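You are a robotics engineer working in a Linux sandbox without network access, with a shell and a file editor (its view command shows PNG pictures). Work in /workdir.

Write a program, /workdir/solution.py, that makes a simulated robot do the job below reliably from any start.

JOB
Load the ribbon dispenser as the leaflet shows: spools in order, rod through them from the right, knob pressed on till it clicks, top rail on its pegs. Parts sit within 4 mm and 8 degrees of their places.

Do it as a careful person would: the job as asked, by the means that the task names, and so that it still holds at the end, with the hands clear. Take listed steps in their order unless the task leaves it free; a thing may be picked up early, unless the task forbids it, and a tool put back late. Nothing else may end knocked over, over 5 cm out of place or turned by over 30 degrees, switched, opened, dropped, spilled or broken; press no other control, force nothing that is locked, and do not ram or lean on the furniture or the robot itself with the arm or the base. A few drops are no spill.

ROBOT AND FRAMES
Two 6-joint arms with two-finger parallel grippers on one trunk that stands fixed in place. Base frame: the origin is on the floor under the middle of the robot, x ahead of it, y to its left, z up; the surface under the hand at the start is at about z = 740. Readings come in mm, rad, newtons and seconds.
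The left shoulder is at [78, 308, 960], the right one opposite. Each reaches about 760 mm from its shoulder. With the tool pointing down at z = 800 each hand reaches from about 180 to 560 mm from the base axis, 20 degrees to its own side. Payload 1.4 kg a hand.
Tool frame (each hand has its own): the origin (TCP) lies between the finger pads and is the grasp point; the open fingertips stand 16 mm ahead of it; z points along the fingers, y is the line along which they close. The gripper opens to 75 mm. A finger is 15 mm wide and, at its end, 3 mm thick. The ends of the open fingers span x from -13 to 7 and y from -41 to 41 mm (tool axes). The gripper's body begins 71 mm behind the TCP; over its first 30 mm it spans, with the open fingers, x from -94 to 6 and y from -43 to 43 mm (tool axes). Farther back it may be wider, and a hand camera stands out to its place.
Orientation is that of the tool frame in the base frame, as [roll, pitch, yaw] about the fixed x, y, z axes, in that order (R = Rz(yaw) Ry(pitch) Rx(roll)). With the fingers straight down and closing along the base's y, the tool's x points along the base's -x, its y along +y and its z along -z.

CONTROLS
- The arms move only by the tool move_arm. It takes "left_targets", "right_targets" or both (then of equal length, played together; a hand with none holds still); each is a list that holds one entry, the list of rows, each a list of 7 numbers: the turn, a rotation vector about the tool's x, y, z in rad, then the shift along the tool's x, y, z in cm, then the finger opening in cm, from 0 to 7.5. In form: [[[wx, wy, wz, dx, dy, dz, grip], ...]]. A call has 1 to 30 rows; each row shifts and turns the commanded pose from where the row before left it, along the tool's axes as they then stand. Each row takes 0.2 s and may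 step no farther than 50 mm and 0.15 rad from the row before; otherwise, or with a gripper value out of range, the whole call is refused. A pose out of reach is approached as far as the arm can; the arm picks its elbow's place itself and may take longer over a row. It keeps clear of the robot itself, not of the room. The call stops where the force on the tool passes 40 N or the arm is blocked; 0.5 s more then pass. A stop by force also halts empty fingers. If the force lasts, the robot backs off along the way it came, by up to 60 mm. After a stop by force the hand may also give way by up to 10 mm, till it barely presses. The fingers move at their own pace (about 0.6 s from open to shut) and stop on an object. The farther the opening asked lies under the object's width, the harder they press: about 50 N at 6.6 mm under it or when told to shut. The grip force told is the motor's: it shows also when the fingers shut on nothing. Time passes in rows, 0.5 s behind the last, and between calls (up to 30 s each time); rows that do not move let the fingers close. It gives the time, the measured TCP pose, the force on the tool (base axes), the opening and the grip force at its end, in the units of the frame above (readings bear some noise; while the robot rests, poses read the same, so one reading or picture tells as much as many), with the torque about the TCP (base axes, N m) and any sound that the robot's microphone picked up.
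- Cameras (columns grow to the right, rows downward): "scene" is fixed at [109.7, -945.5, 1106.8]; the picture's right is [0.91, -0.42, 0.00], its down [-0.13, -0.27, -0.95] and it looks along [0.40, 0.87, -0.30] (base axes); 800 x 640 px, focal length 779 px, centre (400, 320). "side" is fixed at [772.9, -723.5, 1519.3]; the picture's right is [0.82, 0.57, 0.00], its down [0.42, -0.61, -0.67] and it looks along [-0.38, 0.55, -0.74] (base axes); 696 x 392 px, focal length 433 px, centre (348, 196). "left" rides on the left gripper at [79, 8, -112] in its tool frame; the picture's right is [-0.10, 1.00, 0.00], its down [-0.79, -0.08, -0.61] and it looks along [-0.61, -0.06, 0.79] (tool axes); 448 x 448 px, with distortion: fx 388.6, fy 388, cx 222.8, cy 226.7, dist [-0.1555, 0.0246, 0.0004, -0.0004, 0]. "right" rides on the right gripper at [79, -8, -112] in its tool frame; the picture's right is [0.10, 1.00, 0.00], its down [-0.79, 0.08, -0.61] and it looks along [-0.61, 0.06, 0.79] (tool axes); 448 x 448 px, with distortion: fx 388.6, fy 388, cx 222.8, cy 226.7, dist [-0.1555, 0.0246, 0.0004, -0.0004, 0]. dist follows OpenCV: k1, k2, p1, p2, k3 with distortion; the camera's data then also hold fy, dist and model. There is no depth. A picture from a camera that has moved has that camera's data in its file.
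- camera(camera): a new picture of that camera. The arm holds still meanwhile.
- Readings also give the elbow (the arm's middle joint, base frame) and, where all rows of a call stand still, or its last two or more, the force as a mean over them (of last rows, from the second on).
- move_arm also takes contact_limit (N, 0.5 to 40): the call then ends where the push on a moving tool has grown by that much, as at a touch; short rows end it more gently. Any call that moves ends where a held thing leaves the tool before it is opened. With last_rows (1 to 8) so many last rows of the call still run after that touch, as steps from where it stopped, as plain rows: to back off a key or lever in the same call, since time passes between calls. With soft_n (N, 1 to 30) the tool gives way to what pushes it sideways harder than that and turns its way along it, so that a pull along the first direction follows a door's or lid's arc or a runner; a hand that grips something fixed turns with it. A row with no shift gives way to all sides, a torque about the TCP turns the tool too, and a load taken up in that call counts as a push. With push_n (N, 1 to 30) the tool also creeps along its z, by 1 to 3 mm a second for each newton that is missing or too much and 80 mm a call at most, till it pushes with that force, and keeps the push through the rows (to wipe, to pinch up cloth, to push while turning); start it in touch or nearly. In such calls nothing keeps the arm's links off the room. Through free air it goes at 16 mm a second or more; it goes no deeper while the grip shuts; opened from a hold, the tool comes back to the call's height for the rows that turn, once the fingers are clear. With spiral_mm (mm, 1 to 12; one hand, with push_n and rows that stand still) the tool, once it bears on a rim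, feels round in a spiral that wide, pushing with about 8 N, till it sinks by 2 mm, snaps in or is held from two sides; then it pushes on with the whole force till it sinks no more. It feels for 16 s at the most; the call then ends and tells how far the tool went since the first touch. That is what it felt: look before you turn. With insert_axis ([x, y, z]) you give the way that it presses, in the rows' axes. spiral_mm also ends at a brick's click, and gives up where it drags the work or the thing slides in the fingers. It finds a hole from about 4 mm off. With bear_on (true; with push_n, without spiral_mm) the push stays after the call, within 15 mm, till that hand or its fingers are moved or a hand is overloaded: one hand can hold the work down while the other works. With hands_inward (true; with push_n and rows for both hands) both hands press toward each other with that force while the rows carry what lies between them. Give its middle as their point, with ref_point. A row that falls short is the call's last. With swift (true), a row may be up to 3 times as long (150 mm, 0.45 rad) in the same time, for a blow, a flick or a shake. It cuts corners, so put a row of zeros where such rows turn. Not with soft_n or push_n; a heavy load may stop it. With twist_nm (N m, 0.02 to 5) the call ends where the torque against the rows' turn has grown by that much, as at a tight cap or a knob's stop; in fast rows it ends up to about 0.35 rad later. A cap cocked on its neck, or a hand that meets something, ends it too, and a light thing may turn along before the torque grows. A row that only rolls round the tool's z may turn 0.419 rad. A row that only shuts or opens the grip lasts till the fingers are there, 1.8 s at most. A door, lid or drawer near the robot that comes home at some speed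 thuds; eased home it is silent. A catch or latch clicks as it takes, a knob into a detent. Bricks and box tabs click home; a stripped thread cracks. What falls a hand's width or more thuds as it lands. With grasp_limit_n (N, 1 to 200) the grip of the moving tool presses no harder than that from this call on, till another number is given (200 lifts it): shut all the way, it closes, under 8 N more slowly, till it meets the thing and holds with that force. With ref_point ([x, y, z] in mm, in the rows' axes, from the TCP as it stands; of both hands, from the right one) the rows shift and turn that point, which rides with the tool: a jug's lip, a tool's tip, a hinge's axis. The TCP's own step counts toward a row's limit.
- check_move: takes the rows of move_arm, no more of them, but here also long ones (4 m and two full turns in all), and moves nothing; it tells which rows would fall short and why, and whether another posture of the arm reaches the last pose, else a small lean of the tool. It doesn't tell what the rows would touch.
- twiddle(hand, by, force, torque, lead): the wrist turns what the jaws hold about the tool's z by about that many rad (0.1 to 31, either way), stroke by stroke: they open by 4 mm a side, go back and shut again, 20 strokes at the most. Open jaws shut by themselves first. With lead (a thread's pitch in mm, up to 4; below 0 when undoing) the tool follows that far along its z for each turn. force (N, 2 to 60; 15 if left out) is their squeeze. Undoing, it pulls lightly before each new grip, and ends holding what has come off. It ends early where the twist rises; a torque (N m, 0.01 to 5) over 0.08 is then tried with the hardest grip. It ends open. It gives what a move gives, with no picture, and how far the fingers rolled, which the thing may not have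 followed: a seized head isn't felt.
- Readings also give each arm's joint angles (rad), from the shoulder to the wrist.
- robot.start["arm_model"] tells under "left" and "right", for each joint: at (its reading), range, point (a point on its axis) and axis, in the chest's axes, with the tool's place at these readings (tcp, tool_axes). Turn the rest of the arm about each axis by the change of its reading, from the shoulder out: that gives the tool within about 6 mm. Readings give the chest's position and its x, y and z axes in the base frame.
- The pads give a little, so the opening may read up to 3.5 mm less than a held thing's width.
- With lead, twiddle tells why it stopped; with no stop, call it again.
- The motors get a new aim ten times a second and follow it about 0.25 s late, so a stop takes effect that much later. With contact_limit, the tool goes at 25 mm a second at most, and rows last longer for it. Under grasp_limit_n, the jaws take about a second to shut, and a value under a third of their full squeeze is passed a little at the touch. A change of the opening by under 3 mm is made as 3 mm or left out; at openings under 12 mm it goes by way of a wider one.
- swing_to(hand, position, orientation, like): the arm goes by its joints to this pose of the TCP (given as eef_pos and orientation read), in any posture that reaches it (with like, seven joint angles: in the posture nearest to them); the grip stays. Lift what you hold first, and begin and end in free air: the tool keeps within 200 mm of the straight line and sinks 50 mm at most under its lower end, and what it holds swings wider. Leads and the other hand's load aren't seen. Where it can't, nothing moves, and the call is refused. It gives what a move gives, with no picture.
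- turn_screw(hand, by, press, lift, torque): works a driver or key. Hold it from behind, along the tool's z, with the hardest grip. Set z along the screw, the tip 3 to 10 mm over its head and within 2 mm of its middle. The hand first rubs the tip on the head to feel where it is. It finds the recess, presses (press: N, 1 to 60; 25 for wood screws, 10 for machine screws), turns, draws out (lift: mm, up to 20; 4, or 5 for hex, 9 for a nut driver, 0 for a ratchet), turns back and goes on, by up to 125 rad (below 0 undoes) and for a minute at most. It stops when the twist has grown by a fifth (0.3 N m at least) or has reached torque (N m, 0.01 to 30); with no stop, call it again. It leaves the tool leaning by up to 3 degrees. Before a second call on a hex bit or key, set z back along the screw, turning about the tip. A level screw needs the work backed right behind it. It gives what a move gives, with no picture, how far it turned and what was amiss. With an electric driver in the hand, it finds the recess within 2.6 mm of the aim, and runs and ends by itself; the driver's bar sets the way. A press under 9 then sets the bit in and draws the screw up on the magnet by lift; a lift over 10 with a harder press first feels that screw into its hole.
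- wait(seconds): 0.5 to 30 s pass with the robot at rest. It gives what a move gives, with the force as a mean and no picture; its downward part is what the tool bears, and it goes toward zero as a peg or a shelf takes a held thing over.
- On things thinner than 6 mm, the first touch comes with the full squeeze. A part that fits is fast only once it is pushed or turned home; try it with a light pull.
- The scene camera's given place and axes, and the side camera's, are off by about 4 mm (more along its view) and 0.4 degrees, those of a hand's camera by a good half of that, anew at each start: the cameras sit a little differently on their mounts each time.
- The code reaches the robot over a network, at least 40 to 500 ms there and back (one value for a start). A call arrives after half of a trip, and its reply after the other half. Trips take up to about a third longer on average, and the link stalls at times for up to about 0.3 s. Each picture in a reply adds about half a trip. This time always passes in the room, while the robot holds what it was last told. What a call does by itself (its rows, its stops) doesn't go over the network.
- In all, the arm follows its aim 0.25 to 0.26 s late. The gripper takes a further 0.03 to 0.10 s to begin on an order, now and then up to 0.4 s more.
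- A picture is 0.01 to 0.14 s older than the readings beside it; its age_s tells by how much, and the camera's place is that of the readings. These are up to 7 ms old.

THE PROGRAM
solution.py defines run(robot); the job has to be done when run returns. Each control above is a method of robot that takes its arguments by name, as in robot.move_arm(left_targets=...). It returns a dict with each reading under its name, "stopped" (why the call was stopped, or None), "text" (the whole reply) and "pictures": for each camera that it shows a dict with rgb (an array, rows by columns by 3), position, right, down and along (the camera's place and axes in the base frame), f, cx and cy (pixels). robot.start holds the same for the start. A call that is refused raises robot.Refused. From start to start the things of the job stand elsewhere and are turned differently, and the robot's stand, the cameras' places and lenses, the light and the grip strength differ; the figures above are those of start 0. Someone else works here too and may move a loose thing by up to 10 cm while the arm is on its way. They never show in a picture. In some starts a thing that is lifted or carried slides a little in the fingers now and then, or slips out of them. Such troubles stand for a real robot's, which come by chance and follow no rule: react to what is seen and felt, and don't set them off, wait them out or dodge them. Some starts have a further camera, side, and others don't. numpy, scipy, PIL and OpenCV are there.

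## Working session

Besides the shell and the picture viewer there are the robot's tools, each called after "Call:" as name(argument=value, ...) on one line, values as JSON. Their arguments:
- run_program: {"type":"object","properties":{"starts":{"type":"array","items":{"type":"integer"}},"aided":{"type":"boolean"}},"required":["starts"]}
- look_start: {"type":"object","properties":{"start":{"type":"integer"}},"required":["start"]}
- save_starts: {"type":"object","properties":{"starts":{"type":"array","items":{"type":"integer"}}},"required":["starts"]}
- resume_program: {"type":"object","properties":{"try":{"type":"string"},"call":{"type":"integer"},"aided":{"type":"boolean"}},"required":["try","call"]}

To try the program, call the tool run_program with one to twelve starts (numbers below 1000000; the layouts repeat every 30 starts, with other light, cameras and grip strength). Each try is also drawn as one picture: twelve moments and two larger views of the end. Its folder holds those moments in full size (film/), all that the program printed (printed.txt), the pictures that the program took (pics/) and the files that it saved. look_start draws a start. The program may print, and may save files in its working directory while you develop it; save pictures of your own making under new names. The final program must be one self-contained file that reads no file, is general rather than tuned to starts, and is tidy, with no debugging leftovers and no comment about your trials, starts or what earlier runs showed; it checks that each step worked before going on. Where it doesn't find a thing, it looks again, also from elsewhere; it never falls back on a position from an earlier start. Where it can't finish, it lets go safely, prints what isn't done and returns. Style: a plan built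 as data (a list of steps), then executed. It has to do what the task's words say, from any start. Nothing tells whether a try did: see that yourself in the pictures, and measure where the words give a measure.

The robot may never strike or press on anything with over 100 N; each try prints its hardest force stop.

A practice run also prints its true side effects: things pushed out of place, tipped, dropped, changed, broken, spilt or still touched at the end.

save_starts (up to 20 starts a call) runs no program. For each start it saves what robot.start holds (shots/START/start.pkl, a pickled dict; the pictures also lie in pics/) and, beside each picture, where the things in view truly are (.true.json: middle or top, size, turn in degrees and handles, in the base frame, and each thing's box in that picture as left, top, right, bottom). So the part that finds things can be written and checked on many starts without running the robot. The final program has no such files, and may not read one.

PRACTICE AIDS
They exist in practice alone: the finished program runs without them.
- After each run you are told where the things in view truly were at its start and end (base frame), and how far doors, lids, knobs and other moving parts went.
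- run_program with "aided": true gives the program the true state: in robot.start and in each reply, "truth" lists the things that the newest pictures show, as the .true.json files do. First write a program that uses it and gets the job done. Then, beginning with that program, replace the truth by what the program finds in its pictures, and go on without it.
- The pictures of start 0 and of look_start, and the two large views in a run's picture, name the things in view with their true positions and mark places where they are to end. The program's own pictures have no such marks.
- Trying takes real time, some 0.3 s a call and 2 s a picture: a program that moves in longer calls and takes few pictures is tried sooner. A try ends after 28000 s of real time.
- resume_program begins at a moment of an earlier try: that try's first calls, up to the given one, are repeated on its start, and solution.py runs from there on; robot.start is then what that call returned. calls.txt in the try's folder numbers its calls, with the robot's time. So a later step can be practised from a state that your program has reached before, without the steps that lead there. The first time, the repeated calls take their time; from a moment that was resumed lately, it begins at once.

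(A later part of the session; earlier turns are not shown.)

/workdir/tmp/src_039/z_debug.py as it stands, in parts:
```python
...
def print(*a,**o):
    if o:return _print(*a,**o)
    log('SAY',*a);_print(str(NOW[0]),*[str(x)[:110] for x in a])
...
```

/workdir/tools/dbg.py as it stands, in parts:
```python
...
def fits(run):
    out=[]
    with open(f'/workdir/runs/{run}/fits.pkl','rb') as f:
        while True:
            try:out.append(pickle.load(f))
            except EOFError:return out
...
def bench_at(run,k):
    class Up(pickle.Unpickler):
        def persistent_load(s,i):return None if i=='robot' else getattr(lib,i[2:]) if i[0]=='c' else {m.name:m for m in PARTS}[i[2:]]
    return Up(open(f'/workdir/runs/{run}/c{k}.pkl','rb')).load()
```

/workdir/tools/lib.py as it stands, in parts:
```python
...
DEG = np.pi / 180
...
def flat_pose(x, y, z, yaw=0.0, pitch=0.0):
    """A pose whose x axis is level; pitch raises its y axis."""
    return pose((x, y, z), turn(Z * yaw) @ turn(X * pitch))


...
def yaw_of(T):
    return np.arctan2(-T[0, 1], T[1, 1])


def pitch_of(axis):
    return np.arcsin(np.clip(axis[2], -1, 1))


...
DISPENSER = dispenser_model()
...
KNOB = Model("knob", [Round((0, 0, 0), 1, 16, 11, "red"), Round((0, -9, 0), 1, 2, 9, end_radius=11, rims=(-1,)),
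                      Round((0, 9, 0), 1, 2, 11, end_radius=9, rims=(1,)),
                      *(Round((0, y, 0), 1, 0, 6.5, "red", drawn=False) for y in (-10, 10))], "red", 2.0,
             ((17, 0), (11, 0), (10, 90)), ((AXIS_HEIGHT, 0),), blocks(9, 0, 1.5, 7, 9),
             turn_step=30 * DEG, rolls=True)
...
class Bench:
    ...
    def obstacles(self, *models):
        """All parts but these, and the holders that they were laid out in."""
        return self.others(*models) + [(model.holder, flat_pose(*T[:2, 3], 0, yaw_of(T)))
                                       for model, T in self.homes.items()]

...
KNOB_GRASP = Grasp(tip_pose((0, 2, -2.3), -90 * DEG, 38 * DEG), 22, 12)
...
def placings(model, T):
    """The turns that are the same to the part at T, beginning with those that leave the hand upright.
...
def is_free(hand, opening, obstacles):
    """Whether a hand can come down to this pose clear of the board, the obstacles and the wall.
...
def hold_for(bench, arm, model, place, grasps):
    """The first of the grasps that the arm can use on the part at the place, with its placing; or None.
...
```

Call:
run_program(starts=[5010,5011,5013,5014,5017,5020,5024,5026,5028,5032,5036,5039])

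```text
start 5010: the program ran to its end; ended at 2492 s after 744 calls; force stops 0; side effects: none; picture: runs/040_start5010/film.png
truly, at the start (base frame, mm): ribbon dispenser middle [433.0, -196.0, 789.0], turned 86.0 degrees; red satin spool middle [499.0, 106.0, 774.0], turned -115.0 degrees; black satin spool middle [409.0, 50.0, 774.0], turned -114.0 degrees; pink satin spool middle [498.0, -6.0, 774.0], turned -113.0 degrees; green satin spool middle [499.0, 162.0, 774.0], turned -116.0 degrees; white satin spool middle [409.0, 106.0, 774.0], turned -115.0 degrees; blue satin spool middle [499.0, 50.0, 774.0], turned -114.0 degrees; spool rod middle [513.0, -413.0, 766.0], turned -180.0 degrees; red top rail middle [303.0, -413.0, 757.0], turned -90.0 degrees; red end knob middle [309.0, 27.0, 763.0], turned -90.0 degrees; grey project board middle [403.0, -173.0, 753.0], turned -90.0 degrees; yellow satin spool middle [409.0, 162.0, 774.0], turned -116.0 degrees; ribbon dispenser leaflet middle [732.0, -258.0, 873.0], turned -78.0 degrees
truly, at the end (base frame, mm): ribbon dispenser middle [377.0, -105.0, 789.0], turned -90.0 degrees; red satin spool middle [378.0, -37.0, 786.0], turned 180.0 degrees; black satin spool middle [377.0, -64.0, 786.0], turned 180.0 degrees; pink satin spool middle [377.0, -91.0, 786.0], turned 180.0 degrees; green satin spool middle [377.0, -118.0, 786.0], turned 0.0 degrees; white satin spool middle [377.0, -145.0, 786.0], turned 0.0 degrees; blue satin spool middle [377.0, -172.0, 786.0], turned 180.0 degrees; spool rod middle [377.0, -109.0, 786.0], turned 180.0 degrees; red top rail middle [303.0, -413.0, 757.0], turned -90.0 degrees; red end knob middle [309.0, 27.0, 763.0], turned 180.0 degrees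; yellow satin spool middle [409.0, 162.0, 774.0], turned -9.0 degrees; grey project board middle [403.0, -173.0, 753.0], turned -90.0 degrees
101 load the black spool: STAGED black spool zone 2 at 257 390 yaw 34
347 press the knob on: STAGED knob zone 0 at 23 500 yaw 104
471 press the knob on: the knob doesn't come to lie right
560 press the knob on: the knob doesn't come to lie right
649 press the knob on: the knob doesn't come to lie right
737 press the knob on: the knob doesn't come to lie right
744 Not done: press the knob on; centre the rod; put the rail on its pegs; check the whole

start 5011: the program ran to its end; ended at 2216 s after 719 calls; force stops 0; side effects: none; picture: runs/040_start5011/film.png
truly, at the start (base frame, mm): ribbon dispenser middle [347.0, -166.0, 789.0], turned 90.0 degrees; red satin spool middle [478.0, 133.0, 774.0], turned -169.0 degrees; black satin spool middle [386.0, 79.0, 774.0], turned -169.0 degrees; pink satin spool middle [475.0, 21.0, 774.0], turned -169.0 degrees; green satin spool middle [479.0, 189.0, 774.0], turned -169.0 degrees; white satin spool middle [388.0, 135.0, 774.0], turned -169.0 degrees; blue satin spool middle [476.0, 77.0, 774.0], turned -169.0 degrees; spool rod middle [480.0, -386.0, 766.0], turned 179.0 degrees; red top rail middle [270.0, -381.0, 757.0], turned -91.0 degrees; red end knob middle [286.0, 59.0, 763.0], turned -91.0 degrees; grey project board middle [376.0, -143.0, 753.0], turned -91.0 degrees; yellow satin spool middle [389.0, 191.0, 774.0], turned -169.0 degrees; ribbon dispenser leaflet middle [707.0, -174.0, 873.0], turned -100.0 degrees
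truly, at the end (base frame, mm): ribbon dispenser middle [365.0, -101.0, 789.0], turned -91.0 degrees; red satin spool middle [367.0, -33.0, 786.0], turned 179.0 degrees; black satin spool middle [366.0, -60.0, 786.0], turned 179.0 degrees; pink satin spool middle [366.0, -89.0, 786.0], turned 179.0 degrees; green satin spool middle [365.0, -115.0, 786.0], turned -1.0 degrees; white satin spool middle [364.0, -141.0, 786.0], turned 179.0 degrees; blue satin spool middle [364.0, -169.0, 786.0], turned -1.0 degrees; spool rod middle [365.0, -105.0, 786.0], turned 179.0 degrees; red top rail middle [366.0, -101.0, 824.0], turned -91.0 degrees; red end knob middle [368.0, 3.0, 786.0], turned 179.0 degrees; yellow satin spool middle [389.0, 191.0, 774.0], turned 179.0 degrees; grey project board middle [376.0, -144.0, 753.0], turned -91.0 degrees
170 load the white spool: STAGED white spool zone 1 at -51 451 yaw 40
232 load the white spool: can't find the white spool
294 load the white spool: can't find the white spool
356 load the white spool: can't find the white spool
532 press the knob on: STAGED knob zone 0 at 4 500 yaw 101

start 5013: the program ran to its end; ended at 1308 s after 473 calls; force stops 0; side effects: none; picture: runs/040_start5013/film.png
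truly, at the start (base frame, mm): ribbon dispenser middle [443.0, -31.0, 789.0], turned -3.0 degrees; red satin spool middle [570.0, 272.0, 774.0], turned -167.0 degrees; black satin spool middle [482.0, 212.0, 774.0], turned -167.0 degrees; pink satin spool middle [574.0, 160.0, 774.0], turned -167.0 degrees; green satin spool middle [568.0, 328.0, 774.0], turned -167.0 degrees; white satin spool middle [480.0, 268.0, 774.0], turned -167.0 degrees; blue satin spool middle [572.0, 216.0, 774.0], turned -167.0 degrees; spool rod middle [604.0, -246.0, 766.0], turned -178.0 degrees; red top rail middle [394.0, -254.0, 757.0], turned -88.0 degrees; red end knob middle [383.0, 186.0, 763.0], turned -87.0 degrees; grey project board middle [485.0, -11.0, 753.0], turned -88.0 degrees; yellow satin spool middle [478.0, 324.0, 774.0], turned -167.0 degrees
truly, at the end (base frame, mm): ribbon dispenser middle [392.0, -31.0, 789.0], turned -89.0 degrees; red satin spool middle [390.0, 36.0, 786.0], turned 1.0 degrees; black satin spool middle [391.0, 10.0, 786.0], turned -179.0 degrees; pink satin spool middle [391.0, -18.0, 786.0], turned -179.0 degrees; green satin spool middle [392.0, -44.0, 786.0], turned -179.0 degrees; white satin spool middle [393.0, -72.0, 786.0], turned -179.0 degrees; blue satin spool middle [393.0, -99.0, 786.0], turned -179.0 degrees; spool rod middle [392.0, -35.0, 786.0], turned 1.0 degrees; red top rail middle [392.0, -31.0, 824.0], turned -89.0 degrees; red end knob middle [389.0, 73.0, 786.0], turned -179.0 degrees; yellow satin spool middle [478.0, 324.0, 774.0], turned 2.0 degrees
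154 load the white spool: STAGED white spool zone 0 at 47 500 yaw 102
325 press the knob on: STAGED knob zone 1 at -114 488 yaw 64

start 5014: the program ran to its end; ended at 2146 s after 710 calls; force stops 0; side effects: none; picture: runs/040_start5014/film.png
truly, at the start (base frame, mm): ribbon dispenser middle [441.0, -36.0, 789.0], turned 126.0 degrees; red satin spool middle [476.0, 231.0, 774.0], turned -50.0 degrees; black satin spool middle [387.0, 173.0, 774.0], turned -50.0 degrees; pink satin spool middle [478.0, 119.0, 774.0], turned -49.0 degrees; green satin spool middle [474.0, 287.0, 774.0], turned -51.0 degrees; white satin spool middle [386.0, 229.0, 774.0], turned -50.0 degrees; blue satin spool middle [477.0, 175.0, 774.0], turned -50.0 degrees; spool rod middle [500.0, -288.0, 766.0], turned -179.0 degrees; red top rail middle [291.0, -292.0, 757.0], turned -89.0 degrees; red end knob middle [287.0, 148.0, 763.0], turned -90.0 degrees; yellow satin spool middle [384.0, 285.0, 774.0], turned -51.0 degrees; grey project board middle [386.0, -50.0, 753.0], turned -89.0 degrees; ribbon dispenser leaflet middle [714.0, 56.0, 873.0], turned -92.0 degrees
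truly, at the end (base frame, mm): ribbon dispenser middle [374.0, -98.0, 789.0], turned -89.0 degrees; red satin spool middle [373.0, -29.0, 786.0], turned 1.0 degrees; black satin spool middle [374.0, -56.0, 786.0], turned -179.0 degrees; green satin spool middle [375.0, -110.0, 786.0], turned 1.0 degrees; white satin spool middle [375.0, -137.0, 786.0], turned 1.0 degrees; blue satin spool middle [376.0, -164.0, 786.0], turned 1.0 degrees; spool rod middle [374.0, -103.0, 786.0], turned -179.0 degrees; red top rail middle [291.0, -292.0, 757.0], turned -89.0 degrees; red end knob middle [287.0, 148.0, 763.0], turned -179.0 degrees; yellow satin spool middle [384.0, 285.0, 774.0], turned 14.0 degrees; grey basket middle [610.0, -600.0, 780.0], turned -180.0 degrees; red t-shirt middle [620.0, -603.0, 776.0], its own corners (two of the hem, then the upper outer ends) [[615.0, -524.0, 745.0], [623.0, -596.0, 745.0], [521.0, -652.0, 745.0], [696.0, -548.0, 745.0]], the middle of its top edge [597.0, -687.0, 749.0], 20% lying open; grey project board middle [386.0, -50.0, 753.0], turned -89.0 degrees
96 load the black spool: STAGED black spool zone 2 at 214 370 yaw 39
325 press the knob on: STAGED knob zone 0 at 7 500 yaw 105
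445 press the knob on: the knob doesn't come to lie right
533 press the knob on: the knob doesn't come to lie right
618 press the knob on: the knob doesn't come to lie right
703 press the knob on: the knob doesn't come to lie right
710 Not done: press the knob on; centre the rod; put the rail on its pegs; check the whole

start 5017: the program ran to its end; ended at 1358 s after 473 calls; force stops 0; side effects: none; picture: runs/040_start5017/film.png
truly, at the start (base frame, mm): ribbon dispenser middle [422.0, -130.0, 789.0], turned 56.0 degrees; red satin spool middle [541.0, 132.0, 774.0], turned -158.0 degrees; black satin spool middle [450.0, 79.0, 774.0], turned -158.0 degrees; pink satin spool middle [538.0, 20.0, 774.0], turned -158.0 degrees; green satin spool middle [543.0, 188.0, 774.0], turned -158.0 degrees; white satin spool middle [451.0, 135.0, 774.0], turned -158.0 degrees; blue satin spool middle [540.0, 76.0, 774.0], turned -158.0 degrees; spool rod middle [540.0, -387.0, 766.0], turned 179.0 degrees; red top rail middle [331.0, -381.0, 757.0], turned -92.0 degrees; red end knob middle [349.0, 59.0, 763.0], turned -91.0 degrees; grey project board middle [438.0, -144.0, 753.0], turned -92.0 degrees; yellow satin spool middle [453.0, 191.0, 774.0], turned -158.0 degrees
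truly, at the end (base frame, mm): ribbon dispenser middle [367.0, -99.0, 789.0], turned -91.0 degrees; red satin spool middle [368.0, -31.0, 786.0], turned -1.0 degrees; black satin spool middle [367.0, -57.0, 786.0], turned 179.0 degrees; pink satin spool middle [367.0, -84.0, 786.0], turned 179.0 degrees; green satin spool middle [366.0, -111.0, 786.0], turned 179.0 degrees; white satin spool middle [366.0, -139.0, 786.0], turned -1.0 degrees; blue satin spool middle [365.0, -166.0, 786.0], turned -1.0 degrees; spool rod middle [367.0, -103.0, 786.0], turned -1.0 degrees; red top rail middle [331.0, -381.0, 757.0], turned -92.0 degrees; red end knob middle [657.0, 179.0, 751.0], turned -142.0 degrees; yellow satin spool middle [453.0, 191.0, 774.0], turned -10.0 degrees; grey project board middle [438.0, -144.0, 753.0], turned -92.0 degrees
143 load the green spool: STAGED green spool zone 0 at -80 500 yaw 75
333 press the knob on: STAGED knob zone 2 at 218 338 yaw 41
382 press the knob on: no hand can get hold of the knob where it lies
410 press the knob on: no hand can get hold of the knob where it lies
438 press the knob on: no hand can get hold of the knob where it lies
466 press the knob on: no hand can get hold of the knob where it lies
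473 Not done: press the knob on; centre the rod; put the rail on its pegs; check the whole

start 5020: the program ran to its end; ended at 1361 s after 471 calls; force stops 0; side effects: none; picture: runs/040_start5020/film.png
truly, at the start (base frame, mm): ribbon dispenser middle [431.0, -56.0, 789.0], turned -163.0 degrees; red satin spool middle [502.0, 240.0, 774.0], turned -137.0 degrees; black satin spool middle [413.0, 183.0, 774.0], turned -137.0 degrees; pink satin spool middle [504.0, 128.0, 774.0], turned -136.0 degrees; green satin spool middle [501.0, 296.0, 774.0], turned -138.0 degrees; white satin spool middle [412.0, 239.0, 774.0], turned -137.0 degrees; blue satin spool middle [503.0, 184.0, 774.0], turned -137.0 degrees; spool rod middle [526.0, -279.0, 766.0], turned -179.0 degrees; red top rail middle [316.0, -282.0, 757.0], turned -89.0 degrees; red end knob middle [314.0, 158.0, 763.0], turned -89.0 degrees; grey project board middle [412.0, -41.0, 753.0], turned -89.0 degrees; yellow satin spool middle [411.0, 295.0, 774.0], turned -138.0 degrees
truly, at the end (base frame, mm): ribbon dispenser middle [387.0, -73.0, 789.0], turned -89.0 degrees; red satin spool middle [385.0, -6.0, 786.0], turned -179.0 degrees; black satin spool middle [386.0, -32.0, 786.0], turned 1.0 degrees; pink satin spool middle [386.0, -60.0, 786.0], turned -179.0 degrees; green satin spool middle [387.0, -86.0, 786.0], turned -179.0 degrees; white satin spool middle [387.0, -114.0, 786.0], turned -179.0 degrees; blue satin spool middle [388.0, -139.0, 786.0], turned -179.0 degrees; spool rod middle [387.0, -74.0, 786.0], turned 1.0 degrees; red top rail middle [387.0, -73.0, 824.0], turned -89.0 degrees; red end knob middle [385.0, 34.0, 786.0], turned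 1.0 degrees; yellow satin spool middle [411.0, 295.0, 774.0], turned 7.0 degrees; grey project board middle [412.0, -41.0, 753.0], turned -89.0 degrees; grey basket middle [660.0, -600.0, 780.0], turned -180.0 degrees; red t-shirt middle [670.0, -603.0, 776.0], its own corners (two of the hem, then the upper outer ends) [[665.0, -524.0, 745.0], [673.0, -596.0, 745.0], [571.0, -652.0, 745.0], [746.0, -548.0, 745.0]], the middle of its top edge [647.0, -687.0, 749.0], 20% lying open
55 load the red spool: STAGED red spool zone 0 at 14 500 yaw 84
312 press the knob on: STAGED knob zone 1 at -45 466 yaw 76

start 5024: the program ran to its end; ended at 924 s after 353 calls; force stops 0; side effects: none; picture: runs/040_start5024/film.png
truly, at the start (base frame, mm): ribbon dispenser middle [437.0, -48.0, 789.0], turned -101.0 degrees; red satin spool middle [465.0, 225.0, 774.0], turned -38.0 degrees; black satin spool middle [376.0, 167.0, 774.0], turned -38.0 degrees; pink satin spool middle [467.0, 113.0, 774.0], turned -37.0 degrees; green satin spool middle [464.0, 281.0, 774.0], turned -39.0 degrees; white satin spool middle [375.0, 223.0, 774.0], turned -38.0 degrees; blue satin spool middle [466.0, 169.0, 774.0], turned -38.0 degrees; spool rod middle [489.0, -294.0, 766.0], turned -179.0 degrees; red top rail middle [279.0, -298.0, 757.0], turned -89.0 degrees; red end knob middle [277.0, 142.0, 763.0], turned -90.0 degrees; yellow satin spool middle [374.0, 279.0, 774.0], turned -39.0 degrees; grey project board middle [375.0, -56.0, 753.0], turned -89.0 degrees
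truly, at the end (base frame, mm): ribbon dispenser middle [365.0, -104.0, 789.0], turned -90.0 degrees; red satin spool middle [364.0, -38.0, 786.0], turned 0.0 degrees; black satin spool middle [364.0, -64.0, 786.0], turned -177.0 degrees; pink satin spool middle [616.0, 112.0, 765.0], turned 168.0 degrees; green satin spool middle [464.0, 281.0, 774.0], turned 1.0 degrees; white satin spool middle [375.0, 223.0, 774.0], turned 1.0 degrees; blue satin spool middle [466.0, 169.0, 774.0], turned 1.0 degrees; spool rod middle [489.0, -294.0, 766.0], turned -179.0 degrees; red top rail middle [279.0, -298.0, 757.0], turned -89.0 degrees; red end knob middle [277.0, 142.0, 763.0], turned -91.0 degrees; yellow satin spool middle [374.0, 279.0, 774.0], turned 1.0 degrees; grey project board middle [375.0, -56.0, 753.0], turned -89.0 degrees; grey basket middle [610.0, -650.0, 780.0], turned 180.0 degrees; red t-shirt middle [619.0, -653.0, 776.0], its own corners (two of the hem, then the upper outer ends) [[615.0, -574.0, 745.0], [623.0, -646.0, 745.0], [521.0, -702.0, 745.0], [696.0, -598.0, 745.0]], the middle of its top edge [597.0, -737.0, 749.0], 20% lying open
99 load the pink spool: STAGED pink spool zone 0 at 9 500 yaw 99
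160 load the pink spool: can't find the pink spool
222 load the pink spool: can't find the pink spool
284 load the pink spool: can't find the pink spool
346 load the pink spool: can't find the pink spool
353 Not done: load the pink spool; load the green spool; load the white spool; load the blue spool; lay the knob ready; chec

start 5026: the program ran to its end; ended at 1251 s after 483 calls; force stops 0; side effects: none; picture: runs/040_start5026/film.png
truly, at the start (base frame, mm): ribbon dispenser middle [334.0, -227.0, 789.0], turned 154.0 degrees; red satin spool middle [506.0, 84.0, 774.0], turned -174.0 degrees; black satin spool middle [415.0, 29.0, 774.0], turned -174.0 degrees; pink satin spool middle [505.0, -28.0, 774.0], turned -174.0 degrees; green satin spool middle [506.0, 140.0, 774.0], turned -174.0 degrees; white satin spool middle [416.0, 85.0, 774.0], turned -174.0 degrees; blue satin spool middle [505.0, 28.0, 774.0], turned -174.0 degrees; spool rod middle [516.0, -435.0, 766.0], turned 180.0 degrees; red top rail middle [306.0, -433.0, 757.0], turned -91.0 degrees; red end knob middle [315.0, 7.0, 763.0], turned -89.0 degrees; grey project board middle [408.0, -194.0, 753.0], turned -91.0 degrees; yellow satin spool middle [416.0, 141.0, 774.0], turned -174.0 degrees
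truly, at the end (base frame, mm): ribbon dispenser middle [385.0, -121.0, 789.0], turned -91.0 degrees; red satin spool middle [386.0, -53.0, 786.0], turned -1.0 degrees; black satin spool middle [386.0, -80.0, 786.0], turned -1.0 degrees; pink satin spool middle [385.0, -107.0, 786.0], turned -1.0 degrees; green satin spool middle [385.0, -133.0, 786.0], turned -1.0 degrees; white satin spool middle [384.0, -162.0, 786.0], turned -1.0 degrees; blue satin spool middle [384.0, -188.0, 786.0], turned -1.0 degrees; spool rod middle [385.0, -123.0, 786.0], turned -1.0 degrees; red top rail middle [385.0, -122.0, 824.0], turned -91.0 degrees; red end knob middle [386.0, -15.0, 786.0], turned -1.0 degrees; yellow satin spool middle [416.0, 141.0, 774.0], turned -163.0 degrees; grey project board middle [408.0, -194.0, 753.0], turned -91.0 degrees
97 load the black spool: STAGED black spool zone 1 at -32 455 yaw 17
329 press the knob on: STAGED knob zone 0 at 39 500 yaw 93

start 5028: the program ran to its end; ended at 1290 s after 477 calls; force stops 0; side effects: none; picture: runs/040_start5028/film.png
truly, at the start (base frame, mm): ribbon dispenser middle [322.0, -120.0, 789.0], turned 74.0 degrees; red satin spool middle [480.0, 161.0, 774.0], turned -170.0 degrees; black satin spool middle [389.0, 108.0, 774.0], turned -170.0 degrees; pink satin spool middle [477.0, 49.0, 774.0], turned -170.0 degrees; green satin spool middle [482.0, 217.0, 774.0], turned -170.0 degrees; white satin spool middle [390.0, 164.0, 774.0], turned -170.0 degrees; blue satin spool middle [479.0, 105.0, 774.0], turned -170.0 degrees; spool rod middle [480.0, -358.0, 766.0], turned 179.0 degrees; red top rail middle [270.0, -352.0, 757.0], turned -92.0 degrees; red end knob middle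 [288.0, 88.0, 763.0], turned -91.0 degrees; grey project board middle [377.0, -115.0, 753.0], turned -92.0 degrees; yellow satin spool middle [392.0, 220.0, 774.0], turned -170.0 degrees; ribbon dispenser leaflet middle [671.0, -116.0, 873.0], turned -88.0 degrees
truly, at the end (base frame, mm): ribbon dispenser middle [370.0, -89.0, 789.0], turned -92.0 degrees; red satin spool middle [373.0, -21.0, 786.0], turned -2.0 degrees; black satin spool middle [371.0, -47.0, 786.0], turned -2.0 degrees; pink satin spool middle [370.0, -74.0, 786.0], turned 178.0 degrees; green satin spool middle [369.0, -101.0, 786.0], turned -2.0 degrees; white satin spool middle [368.0, -129.0, 786.0], turned 178.0 degrees; blue satin spool middle [367.0, -155.0, 786.0], turned 178.0 degrees; spool rod middle [370.0, -91.0, 786.0], turned -2.0 degrees; red top rail middle [370.0, -88.0, 824.0], turned -92.0 degrees; red end knob middle [374.0, 17.0, 786.0], turned 178.0 degrees; yellow satin spool middle [392.0, 220.0, 774.0], turned -175.0 degrees; grey project board middle [377.0, -115.0, 753.0], turned -92.0 degrees
117 load the pink spool: STAGED pink spool zone 0 at 0 500 yaw 91
322 press the knob on: STAGED knob zone 0 at 33 500 yaw 82

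start 5032: the program ran to its end; ended at 1880 s after 652 calls; force stops 0; side effects: none; picture: runs/040_start5032/film.png
truly, at the start (base frame, mm): ribbon dispenser middle [434.0, -114.0, 789.0], turned 137.0 degrees; red satin spool middle [489.0, 146.0, 774.0], turned -76.0 degrees; black satin spool middle [399.0, 91.0, 774.0], turned -75.0 degrees; pink satin spool middle [488.0, 34.0, 774.0], turned -74.0 degrees; green satin spool middle [490.0, 202.0, 774.0], turned -77.0 degrees; white satin spool middle [399.0, 147.0, 774.0], turned -76.0 degrees; blue satin spool middle [489.0, 90.0, 774.0], turned -75.0 degrees; spool rod middle [498.0, -374.0, 766.0], turned 180.0 degrees; red top rail middle [288.0, -371.0, 757.0], turned -91.0 degrees; red end knob middle [299.0, 69.0, 763.0], turned -91.0 degrees; grey project board middle [391.0, -132.0, 753.0], turned -91.0 degrees; yellow satin spool middle [400.0, 203.0, 774.0], turned -77.0 degrees; ribbon dispenser leaflet middle [674.0, -121.0, 873.0], turned -89.0 degrees
truly, at the end (base frame, mm): ribbon dispenser middle [361.0, -84.0, 789.0], turned -99.0 degrees; red satin spool middle [372.0, -18.0, 786.0], turned 171.0 degrees; black satin spool middle [368.0, -43.0, 786.0], turned 171.0 degrees; pink satin spool middle [363.0, -71.0, 786.0], turned -9.0 degrees; green satin spool middle [359.0, -97.0, 786.0], turned -9.0 degrees; white satin spool middle [355.0, -123.0, 786.0], turned -9.0 degrees; blue satin spool middle [350.0, -150.0, 786.0], turned -9.0 degrees; spool rod middle [360.0, -88.0, 786.0], turned -9.0 degrees; red top rail middle [291.0, -370.0, 757.0], turned -91.0 degrees; red end knob middle [302.0, 64.0, 763.0], turned -6.0 degrees; yellow satin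 spool middle [404.0, 204.0, 774.0], turned -1.0 degrees; grey project board middle [394.0, -131.0, 753.0], turned -91.0 degrees
99 load the black spool: STAGED black spool zone 0 at 48 500 yaw 100
337 press the knob on: STAGED knob zone 0 at 1 500 yaw 99
440 press the knob on: the fingers don't get round the knob
517 press the knob on: the fingers don't get round the knob
591 press the knob on: the fingers don't get round the knob
645 press the knob on: the fingers don't get round the knob
652 Not done: press the knob on; centre the rod; put the rail on its pegs; check the whole

start 5036: the program ran to its end; ended at 1382 s after 490 calls; force stops 0; side effects: none; picture: runs/040_start5036/film.png
truly, at the start (base frame, mm): ribbon dispenser middle [402.0, -164.0, 789.0], turned 85.0 degrees; red satin spool middle [449.0, 199.0, 774.0], turned -160.0 degrees; black satin spool middle [362.0, 140.0, 774.0], turned -157.0 degrees; pink satin spool middle [453.0, 88.0, 774.0], turned -154.0 degrees; green satin spool middle [447.0, 255.0, 774.0], turned -162.0 degrees; white satin spool middle [359.0, 196.0, 774.0], turned -160.0 degrees; blue satin spool middle [451.0, 143.0, 774.0], turned -157.0 degrees; spool rod middle [483.0, -319.0, 766.0], turned -178.0 degrees; red top rail middle [273.0, -326.0, 757.0], turned -88.0 degrees; red end knob middle [262.0, 114.0, 763.0], turned -88.0 degrees; yellow satin spool middle [357.0, 252.0, 774.0], turned -162.0 degrees; grey project board middle [365.0, -83.0, 753.0], turned -88.0 degrees
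truly, at the end (base frame, mm): ribbon dispenser middle [369.0, -83.0, 789.0], turned -88.0 degrees; red satin spool middle [366.0, -14.0, 786.0], turned -178.0 degrees; black satin spool middle [368.0, -42.0, 786.0], turned 2.0 degrees; pink satin spool middle [369.0, -68.0, 786.0], turned -178.0 degrees; green satin spool middle [370.0, -97.0, 786.0], turned 2.0 degrees; white satin spool middle [370.0, -122.0, 786.0], turned -178.0 degrees; blue satin spool middle [372.0, -150.0, 786.0], turned 2.0 degrees; spool rod middle [369.0, -84.0, 786.0], turned 2.0 degrees; red top rail middle [369.0, -82.0, 824.0], turned -88.0 degrees; red end knob middle [365.0, 24.0, 786.0], turned 2.0 degrees; yellow satin spool middle [357.0, 252.0, 774.0], turned -7.0 degrees; grey project board middle [365.0, -83.0, 753.0], turned -88.0 degrees; grey basket middle [610.0, -650.0, 780.0], turned 180.0 degrees; red t-shirt middle [619.0, -653.0, 776.0], its own corners (two of the hem, then the upper outer ends) [[615.0, -574.0, 745.0], [623.0, -646.0, 745.0], [521.0, -702.0, 745.0], [696.0, -598.0, 745.0]], the middle of its top edge [597.0, -737.0, 749.0], 20% lying open
118 load the pink spool: STAGED pink spool zone 1 at -0 470 yaw 44
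327 press the knob on: STAGED knob zone 0 at 43 500 yaw 76

start 5039: the program ran to its end; ended at 1063 s after 369 calls; force stops 0; side effects: none; picture: runs/040_start5039/film.png
truly, at the start (base frame, mm): ribbon dispenser middle [348.0, -54.0, 789.0], turned 162.0 degrees; red satin spool middle [509.0, 220.0, 774.0], turned -166.0 degrees; black satin spool middle [422.0, 160.0, 774.0], turned -166.0 degrees; pink satin spool middle [514.0, 108.0, 774.0], turned -166.0 degrees; green satin spool middle [507.0, 275.0, 774.0], turned -166.0 degrees; white satin spool middle [419.0, 216.0, 774.0], turned -166.0 degrees; blue satin spool middle [511.0, 164.0, 774.0], turned -166.0 degrees; spool rod middle [545.0, -298.0, 766.0], turned -177.0 degrees; red top rail middle [336.0, -307.0, 757.0], turned -88.0 degrees; red end knob middle [323.0, 133.0, 763.0], turned -86.0 degrees; grey project board middle [426.0, -63.0, 753.0], turned -88.0 degrees; yellow satin spool middle [417.0, 272.0, 774.0], turned -166.0 degrees
truly, at the end (base frame, mm): ribbon dispenser middle [370.0, -83.0, 789.0], turned -88.0 degrees; red satin spool middle [367.0, -15.0, 786.0], turned -178.0 degrees; black satin spool middle [368.0, -42.0, 786.0], turned -177.0 degrees; pink satin spool middle [456.0, 480.0, 765.0], turned -96.0 degrees; green satin spool middle [507.0, 276.0, 774.0], turned -176.0 degrees; white satin spool middle [419.0, 216.0, 774.0], turned -175.0 degrees; blue satin spool middle [511.0, 164.0, 774.0], turned -175.0 degrees; spool rod middle [545.0, -298.0, 766.0], turned -177.0 degrees; red top rail middle [336.0, -307.0, 757.0], turned -88.0 degrees; red end knob middle [323.0, 133.0, 763.0], turned -86.0 degrees; yellow satin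 spool middle [417.0, 272.0, 774.0], turned -176.0 degrees; grey project board middle [426.0, -63.0, 753.0], turned -88.0 degrees
114 load the pink spool: STAGED pink spool zone 0 at 48 500 yaw 82
176 load the pink spool: can't find the pink spool
238 load the pink spool: can't find the pink spool
300 load the pink spool: can't find the pink spool
362 load the pink spool: can't find the pink spool
369 Not done: load the pink spool; load the green spool; load the white spool; load the blue spool; lay the knob ready; chec
```

```bash
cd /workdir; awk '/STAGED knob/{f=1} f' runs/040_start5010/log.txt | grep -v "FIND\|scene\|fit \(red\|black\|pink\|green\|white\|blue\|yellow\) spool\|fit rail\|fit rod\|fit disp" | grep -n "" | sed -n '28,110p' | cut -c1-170
```

```text
28:409/1141  > lay_ready left knob
29:413/1165  look 102 left True [ 0.3 -0.2  0.5 -0.1 -0.   0. ] creep 0.2 at [ 23. 503.  84.] grip 75.00
30:413/1165   fit knob [ 0.9  0.2 -0.   0.  -0.   0.2] sup 0.74 merit 0.66 n 102
31:413/1165  > grip left knob
32:417/1178  look 103 left False [-0.  0. -0. -0.  0. -0.] creep 0.1 at [ 25. 503.  18.] grip 48.20
33:417/1178   fit knob [-0.1  1.  -0.1  0.  -0.  -0.3] sup 0.88 merit 0.64 n 95
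34:418/1181  > put_down left
35:425/1204  look 104 left True [-0.7  0.  -0.1  0.  -0.  -0. ] creep 0.1 at [-99. 236.  94.] grip 74.70
36:425/1204   fit knob [ 1.6 -0.1 -0.  -0.   0.   0.9] sup 0.88 merit 0.83 n 95
37:425/1204  > lay_ready left knob
38:430/1242  look 105 right True [ 0.  -0.3  0.7  0.2  0.   0. ] creep 0.3 at [-109.  198.   94.] grip 74.70
39:430/1242   fit knob [ 0.1  0.3 -0.   0.   0.   0.6] sup 0.87 merit 0.77 n 87
40:430/1242  > grip right knob
41:434/1255  look 106 right True [-0.7  0.5  0.1  0.  -0.   0.2] creep 0.4 at [-100.  200.   29.] grip 47.70
42:434/1255   fit knob [-0.2  0.   0.   0.   0.  -0.6] sup 0.84 merit 0.72 n 101
43:435/1258  > put_down right
44:441/1284  > lay_ready left knob
45:445/1316  look 107 right True [-0.2 -0.4  0.1  0.1  0.1  0.1] creep 0.2 at [-110.  201.   93.] grip 74.70
46:445/1316   fit knob [ 0.9  0.2 -0.   0.   0.   1.2] sup 0.84 merit 0.76 n 102
47:445/1316  > grip right knob
48:449/1329  look 108 right True [-0.3  0.4  0.1  0.  -0.   0.1] creep 0.4 at [-98. 201.  28.] grip 48.00
49:449/1329   fit knob [-0.1 -0.1  0.   0.  -0.  -0.3] sup 0.80 merit 0.69 n 102
50:450/1332  > put_down right
51:456/1359  > lay_ready left knob
52:460/1392  look 109 right True [ 0.  -0.1 -0.1  0.1  0.   0.1] creep 0.0 at [-111.  198.   96.] grip 74.70
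53:460/1392   fit knob [ 0.4  0.  -0.   0.   0.   1.4] sup 0.80 merit 0.71 n 88
54:460/1392  > grip right knob
55:464/1405  look 110 right True [-0.3  0.4  0.3  0.  -0.   0.1] creep 0.6 at [-99. 199.  29.] grip 47.80
56:464/1405   fit knob [-0.   0.   0.   0.  -0.  -0.8] sup 0.81 merit 0.70 n 101
57:465/1409  > put_down right
58:471/1435 SAY press the knob on: the knob doesn't come to lie right
59:471/1435  > recover press the knob on
60:471/1435  > free_hands
61:481/1453  look 111 left True [ 0.2 -0.8 -0.6  0.  -0.  -0.1] creep 0.2 at [-70. 385. 154.] grip 74.70
62:483/1454  look 112 right True [-0.2  0.1 -0.   0.   0.  -0.1] creep 0.1 at [-136. -322.  157.] grip 74.70
63:486/1461  look 113 left True [-0.2 -1.4 -0.1  0.   0.  -0.2] creep 0.5 at [  5. 300. 156.] grip 74.70
64:488/1463  look 114 right True [ 0.2  0.1  0.2  0.  -0.   0. ] creep 0.1 at [   5. -302.  155.] grip 74.70
65:491/1470  look 115 left True [ 0.4 -0.1 -0.3  0.1 -0.  -0. ] creep 0.1 at [ 51. 257. 156.] grip 74.70
66:493/1472  look 116 right True [ 0.2 -0.9  0.2 -0.1 -0.1 -0.1] creep 0.3 at [  51. -258.  156.] grip 74.70
67:496/1476  look 117 left True [-0.4  0.2 -0.3  0.1  0.  -0. ] creep 0.2 at [ -1. 112. 157.] grip 74.70
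68:498/1478  look 118 right True [ 0.2  0.3  0.   0.  -0.1  0.1] creep 0.3 at [   0. -111.  154.] grip 74.70
69:499/1478   fit knob [-1.2 -0.3  0.1 -0.  -0.   0.9] sup 0.88 merit 0.77 n 386
70:499/1478  > lay_ready left knob
71:503/1516  look 120 right True [-0.2 -0.  -0.1  0.1  0.   0.1] creep 0.2 at [-109.  199.   94.] grip 74.70
72:503/1516   fit knob [ 0.   0.1 -0.   0.   0.   0.1] sup 0.86 merit 0.77 n 90
73:503/1516  > grip right knob
74:507/1529  look 121 right True [0.2 0.  0.3 0.1 0.1 0.1] creep 0.2 at [-98. 201.  29.] grip 47.80
75:507/1529   fit knob [ 0.   0.   0.   0.  -0.  -0.2] sup 0.86 merit 0.74 n 102
76:508/1533  > put_down right
77:514/1559  > lay_ready left knob
78:518/1592  look 122 right True [ 0.5  0.1  0.   0.1 -0.1 -0. ] creep 0.8 at [-110.  200.   96.] grip 74.70
79:518/1592   fit knob [ 0.5 -0.3 -0.   0.   0.   1.2] sup 0.81 merit 0.70 n 89
80:518/1592  > grip right knob
81:522/1605  look 123 right True [-0.4  0.3  0.1 -0.   0.   0.1] creep 0.1 at [-99. 201.  30.] grip 47.70
82:522/1605   fit knob [-0.  -0.   0.   0.   0.  -0.8] sup 0.88 merit 0.75 n 103
83:523/1609  > put_down right
84:529/1635  > lay_ready left knob
85:533/1670  look 124 right True [ 0.3 -0.4  0.2  0.1  0.   0.1] creep 0.4 at [-108.  199.   92.] grip 74.70
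86:533/1670   fit knob [-0.3 -0.  -0.   0.   0.   1.8] sup 0.78 merit 0.70 n 89
87:533/1670  > grip right knob
88:537/1683  look 125 right True [-0.7  0.4 -0.   0.  -0.   0.1] creep 0.4 at [-99. 199.  28.] grip 48.00
89:537/1683   fit knob [-0.   0.   0.   0.1 -0.  -0.9] sup 0.85 merit 0.73 n 100
90:538/1686  > put_down right
91:544/1713  > lay_ready left knob
92:548/1747  look 126 right True [ 0.4 -0.1  0.1  0.1 -0.  -0. ] creep 0.1 at [-111.  199.   94.] grip 74.70
93:548/1747   fit knob [ 0.4 -0.6 -0.  -0.   0.   2.1] sup 0.78 merit 0.69 n 89
94:548/1747  > grip right knob
95:553/1764  look 127 right True [ 0.1 -0.2  0.1  0.1  0.   0. ] creep 0.5 at [-98. 200.  29.] grip 47.80
96:553/1764   fit knob [ 0.   0.   0.   0.   0.  -0.8] sup 0.82 merit 0.70 n 103
97:554/1768  > put_down right
98:560/1794 SAY press the knob on: the knob doesn't come to lie right
99:560/1794  > recover press the knob on
100:560/1794  > free_hands
101:570/1812  look 128 left True [ 0.  -1.  -0.6  0.   0.  -0.2] creep 0.1 at [-70. 384. 156.] grip 74.70
102:572/1813  look 129 right True [ 0.3  0.3  0.  -0.1 -0.   0. ] creep 0.1 at [-135. -322.  155.] grip 74.70
103:575/1820  look 130 left True [ 0.2 -0.   0.4  0.  -0.   0. ] creep 0.1 at [  4. 302. 156.] grip 74.70
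104:577/1822  look 131 right True [ 0.1  0.1  0.3  0.  -0.  -0.1] creep 0.2 at [   4. -301.  156.] grip 74.70
105:580/1829  look 132 left True [ 0.2 -0.7 -0.2  0.1  0.  -0. ] creep 0.2 at [ 50. 256. 155.] grip 74.70
106:582/1831  look 133 right True [ 1.   1.1  0.5 -0.  -0.1  0.2] creep 0.7 at [  51. -257.  155.] grip 74.70
107:585/1835  look 134 left True [ 0.1  0.6 -0.   0.   0.   0.1] creep 0.2 at [  1. 112. 157.] grip 74.70
108:587/1837  look 135 right True [ 0.3  0.6 -0.   0.1 -0.   0.1] creep 0.1 at [   1. -112.  155.] grip 74.70
109:588/1837   fit knob [ 0.1 -0.5  0.1 -0.   0.   0.9] sup 0.86 merit 0.76 n 385
110:588/1837  > lay_ready left knob
```

```bash
cd /workdir/tools && cat > /tmp/l7.py <<'E'
from dbg import *
for run in('040_start5010','040_start5014','040_start5032'):
    b=bench_at(run,12);print(run,'D',b.places[DISPENSER][:2,3],'home',b.homes[KNOB][:3,3],round(yaw_of(b.homes[KNOB])/DEG,1),hold_for(b,b.left,KNOB,b.homes[KNOB],[KNOB_GRASP]) is not None)
    b.right.held=None;seen=set()
    for n,vs,T,s,m in fits(run):
        if n=='knob' and vs[0]>95 and s>.5 and len(seen)<14 and vs[0] not in seen:
            seen.add(vs[0]);P=flat_pose(*T[:3,3],np.arctan2(-T[0,1],T[1,1]),0);b.places[KNOB]=P
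            print('  ',vs[0],len(vs),T[:3,3].round(1),'yaw %.1f pitch %.1f'%(yaw_of(P)/DEG,pitch_of(T[:3,1])/DEG),hold_for(b,b.left,KNOB,P,[KNOB_GRASP]) is not None,'free',[int(is_free(P@p@KNOB_GRASP.T,KNOB_GRASP.opening,b.obstacles(KNOB))) for p in placings(KNOB,P)])
E
PYTHONPATH=.:$PYTHONPATH python3 /tmp/l7.py; cd ..;  awk '/STAGED knob/{f=1} f' runs/040_start5032/log.txt | grep -v "FIND\|scene\|fit \(red\|black\|pink\|green\|white\|blue\|yellow\) spool\|fit rail\|fit rod\|fit disp" | sed -n '24,62p' | cut -c1-170
```

```text
040_start5010 D [-25.84  70.13] home [-95.05 199.99  16.96] -0.2 True
   98 4 [ 22.  501.9   8.2] yaw 101.8 pitch -0.4 True free [1, 1, 1, 1, 1, 0, 1, 0, 0, 0, 0, 0, 0]
   102 1 [ 23.7 504.    5. ] yaw -75.7 pitch 0.0 False free [1, 1, 0, 0, 1, 0, 0, 0, 0, 0, 0, 0, 0]
   103 1 [ 23.6 505.    4.9] yaw -76.0 pitch 0.0 False free [1, 1, 0, 0, 1, 0, 0, 0, 0, 0, 0, 0, 0]
   104 1 [-95.1 199.2  17. ] yaw 0.0 pitch -0.0 True free [1, 1, 1, 1, 1, 1, 1, 0]
   105 1 [-95.  199.5  17. ] yaw -179.4 pitch -0.0 False free [0, 0, 0, 0, 0, 0, 1, 0]
   106 1 [-95.2 199.5  17. ] yaw -179.9 pitch -0.0 False free [0, 0, 0, 0, 0, 0, 1, 0]
   107 1 [-95.  199.7  17. ] yaw -179.8 pitch -0.0 False free [0, 0, 0, 0, 0, 0, 1, 0]
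   108 1 [-95.1 199.6  17. ] yaw 179.9 pitch -0.0 False free [0, 0, 0, 0, 0, 0, 1, 0]
   109 1 [-95.1 199.1  17. ] yaw -179.2 pitch -0.0 False free [0, 0, 0, 0, 0, 0, 1, 0]
   110 1 [-95.1 199.2  17. ] yaw 180.0 pitch -0.0 False free [0, 0, 0, 0, 0, 0, 1, 0]
   111 9 [-94.9 200.4  17.1] yaw -180.0 pitch 0.0 False free [0, 0, 0, 0, 0, 0, 1, 0]
   120 1 [-94.8 200.5  17. ] yaw -179.8 pitch -0.0 False free [0, 0, 0, 0, 0, 0, 1, 0]
   121 1 [-94.8 200.5  17. ] yaw 179.9 pitch -0.0 False free [0, 0, 0, 0, 0, 0, 1, 0]
   122 1 [-94.8 200.   17. ] yaw -179.0 pitch -0.0 False free [0, 0, 0, 0, 0, 0, 1, 0]
040_start5014 D [-12.04 -48.28] home [-94.98 199.96  16.93] 0.1 True
   97 4 [-18.3 618.4   9. ] yaw 107.8 pitch 0.4 False free [0, 0, 0, 0, 0, 0, 0, 0, 0, 0, 0, 0, 0]
   101 1 [-16.2 623.4   5. ] yaw -75.7 pitch -0.0 False free [0, 0, 0, 0, 0, 0, 0, 0, 0, 0, 0, 0, 0]
   102 1 [-16.6 625.    5. ] yaw -75.5 pitch -0.0 False free [0, 0, 0, 0, 0, 0, 0, 0, 0, 0, 0, 0, 0]
   103 1 [-94.9 198.8  17. ] yaw 0.0 pitch -0.0 True free [1, 1, 1, 1, 1, 1, 1, 0]
   104 1 [-94.7 199.   17. ] yaw 179.2 pitch -0.0 False free [1, 1, 1, 1, 1, 1, 1, 0]
   105 1 [-94.8 199.   17. ] yaw 179.5 pitch -0.0 False free [1, 1, 1, 1, 1, 1, 1, 0]
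   106 1 [-94.7 198.9  17. ] yaw 179.9 pitch -0.0 False free [1, 1, 1, 1, 1, 1, 1, 0]
   107 1 [-94.9 198.9  17. ] yaw -179.6 pitch -0.0 False free [1, 1, 1, 1, 1, 1, 1, 0]
   108 1 [-94.8 198.8  17. ] yaw 180.0 pitch -0.0 False free [1, 1, 1, 1, 1, 1, 1, 0]
   109 1 [-94.9 198.8  17. ] yaw 179.6 pitch -0.0 False free [1, 1, 1, 1, 1, 1, 1, 0]
   110 9 [-94.9 198.8  17. ] yaw -179.9 pitch 0.0 False free [1, 1, 1, 1, 1, 1, 1, 0]
   119 1 [-94.8 199.   17. ] yaw 179.3 pitch -0.0 False free [1, 1, 1, 1, 1, 1, 1, 0]
   120 1 [-94.8 199.   17. ] yaw 179.6 pitch 0.0 False free [1, 1, 1, 1, 1, 1, 1, 0]
   121 1 [-94.8 200.6  17. ] yaw 179.8 pitch 0.0 False free [1, 1, 1, 1, 1, 1, 1, 0]
040_start5032 D [-26.08  42.17] home [-94.87 200.06  16.99] -0.3 True
   97 4 [  4.7 513.8   8.4] yaw 100.5 pitch -0.5 True free [1, 1, 1, 1, 1, 0, 1, 0, 0, 0, 0, 0, 0]
   101 1 [  6.4 515.8   5. ] yaw -80.5 pitch -0.0 False free [1, 1, 0, 0, 1, 0, 0, 0, 0, 0, 0, 0, 0]
   102 1 [  6.2 516.1   4.9] yaw -80.7 pitch -0.0 False free [1, 1, 0, 0, 1, 0, 0, 0, 0, 0, 0, 0, 0]
   103 1 [-94.9 199.1  17. ] yaw 0.2 pitch -0.0 True free [1, 1, 1, 1, 1, 1, 1, 0]
   104 1 [-94.7 199.3  17. ] yaw 180.0 pitch -0.0 False free [1, 1, 1, 1, 1, 1, 1, 0]
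   105 1 [-94.9 199.4  17. ] yaw 179.1 pitch 0.0 False free [1, 1, 1, 1, 1, 1, 1, 0]
   106 1 [-94.9 199.3  17. ] yaw 178.9 pitch 0.0 False free [1, 1, 1, 1, 1, 1, 1, 0]
   107 1 [-94.9 199.4  17. ] yaw -179.9 pitch -0.0 False free [1, 1, 1, 1, 1, 1, 1, 0]
   108 9 [-94.7 199.4  17. ] yaw -178.9 pitch 0.0 False free [1, 1, 1, 1, 1, 0, 1, 0]
   117 1 [-95.1 199.3  17. ] yaw 179.7 pitch -0.0 False free [1, 1, 1, 1, 1, 1, 1, 0]
   118 1 [-94.9 199.4  17. ] yaw -179.6 pitch -0.0 False free [1, 1, 1, 1, 1, 1, 1, 0]
   119 1 [-96.5 194.3  12.2] yaw -174.7 pitch -2.5 False free [1, 0, 0, 0, 1, 0, 0, 0]
   120 1 [-95.6 193.1  11. ] yaw -174.7 pitch -0.0 False free [1, 0, 0, 0, 1, 0, 0, 0]
   121 1 [-95.4 193.1  17. ] yaw -174.2 pitch -0.0 False free [1, 0, 0, 0, 1, 0, 1, 0]
396/1100  look 99 left False [ 0.1  0.   0.1 -0.  -0.  -0. ] creep 0.1 at [ 57. 427. 214.] grip 74.70
399/1105  look 100 left True [ 0.1  0.1  0.3 -0.  -0.   0. ] creep 0.1 at [ 90. 330. 215.] grip 74.70
399/1105   fit knob [0. 0. 0. 0. 0. 0.] sup 0.00 merit 0.00 n 0
399/1105   fit knob [ 0.6  2.2 -0.   0.  -0.  -1. ] sup 0.83 merit 0.65 n 213
399/1105  > lay_ready left knob
403/1128  look 101 left True [ 1.   0.4 -0.3  0.1 -0.2  0.1] creep 0.9 at [  7. 516.  82.] grip 74.70
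403/1128   fit knob [ 1.2 -0.2 -0.  -0.   0.  -0.1] sup 0.78 merit 0.68 n 110
403/1128  > grip left knob
407/1140  look 102 left False [ 0.1 -0.1  0.  -0.  -0.   0. ] creep 0.1 at [  7. 515.  17.] grip 48.00
407/1140   fit knob [-0.2  0.3 -0.1 -0.   0.  -0.2] sup 0.80 merit 0.58 n 109
408/1144  > put_down left
415/1167  look 103 left True [-0.  -0.5 -0.1 -0.1  0.  -0.1] creep 0.1 at [-96. 236.  96.] grip 74.70
415/1167   fit knob [ 0.8 -0.5 -0.  -0.  -0.   0.6] sup 0.92 merit 0.87 n 96
415/1167  > lay_ready left knob
418/1183  look 104 left True [ 0.6 -0.6 -0.8 -0.2 -0.   0.1] creep 0.1 at [-101.  176.   91.] grip 74.70
418/1183   fit knob [ 0.2  0.2 -0.   0.   0.  -0.2] sup 0.83 merit 0.77 n 82
418/1183  > grip left knob
426/1212  look 105 left True [-0.7 -1.2  0.5 -0.3 -0.  -0.1] creep 0.3 at [-100.  189.   38.] grip 50.40
426/1212   fit knob [-0.2  0.1 -0.  -0.   0.  -0.9] sup 0.84 merit 0.77 n 94
433/1235  look 106 left True [-0.  -0.4  0.  -0.1 -0.  -0. ] creep 0.0 at [-98. 189.  35.] grip 50.40
433/1235   fit knob [ 0.1 -0.  -0.  -0.   0.  -0.2] sup 0.82 merit 0.77 n 94
440/1257  look 107 left True [-0.6  0.1 -0.5 -0.1  0.  -0. ] creep 0.1 at [-98. 197.  23.] grip 50.70
440/1257   fit knob [-0.1  0.   0.   0.  -0.   1.2] sup 0.82 merit 0.77 n 94
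440/1257 SAY press the knob on: the fingers don't get round the knob
440/1257  > recover press the knob on
440/1257  > free_hands
450/1279  look 108 left True [-0.6 -0.3 -0.3  0.   0.  -0. ] creep 0.1 at [-70. 386. 151.] grip 74.70
452/1281  look 109 right True [-0.3 -0.2 -0.1  0.   0.   0. ] creep 0.0 at [-134. -321.  155.] grip 74.70
455/1288  look 110 left True [-0.9 -0.3  0.4  0.  -0.  -0. ] creep 0.1 at [  6. 300. 153.] grip 74.70
457/1289  look 111 right True [-0.6 -0.4  0.2 -0.  -0.  -0. ] creep 0.1 at [   5. -300.  156.] grip 74.70
460/1296  look 112 left True [-1.2 -0.5  0.   0.1  0.1  0. ] creep 0.5 at [ 51. 259. 153.] grip 74.70
462/1298  look 113 right True [-0.6  0.5 -0.1 -0.   0.1  0.1] creep 0.1 at [  51. -256.  155.] grip 74.70
465/1302  look 114 left True [-1.1 -0.8 -0.1  0.1  0.  -0.1] creep 0.5 at [  3. 110. 153.] grip 74.70
467/1304  look 115 right True [-0.6 -0.2 -0.   0.1 -0.   0. ] creep 0.1 at [   1. -112.  154.] grip 74.70
468/1304   fit knob [ 0.2 -0.   0.  -0.  -0.   1. ] sup 0.89 merit 0.78 n 386
468/1304  > lay_ready left knob
472/1341  look 117 left True [-0.3 -0.6 -0.6 -0.1  0.  -0. ] creep 0.0 at [-93. 177.  91.] grip 74.70
472/1341   fit knob [-0.4 -0.  -0.   0.  -0.  -1.4] sup 0.87 merit 0.82 n 84
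472/1341  > grip left knob
```

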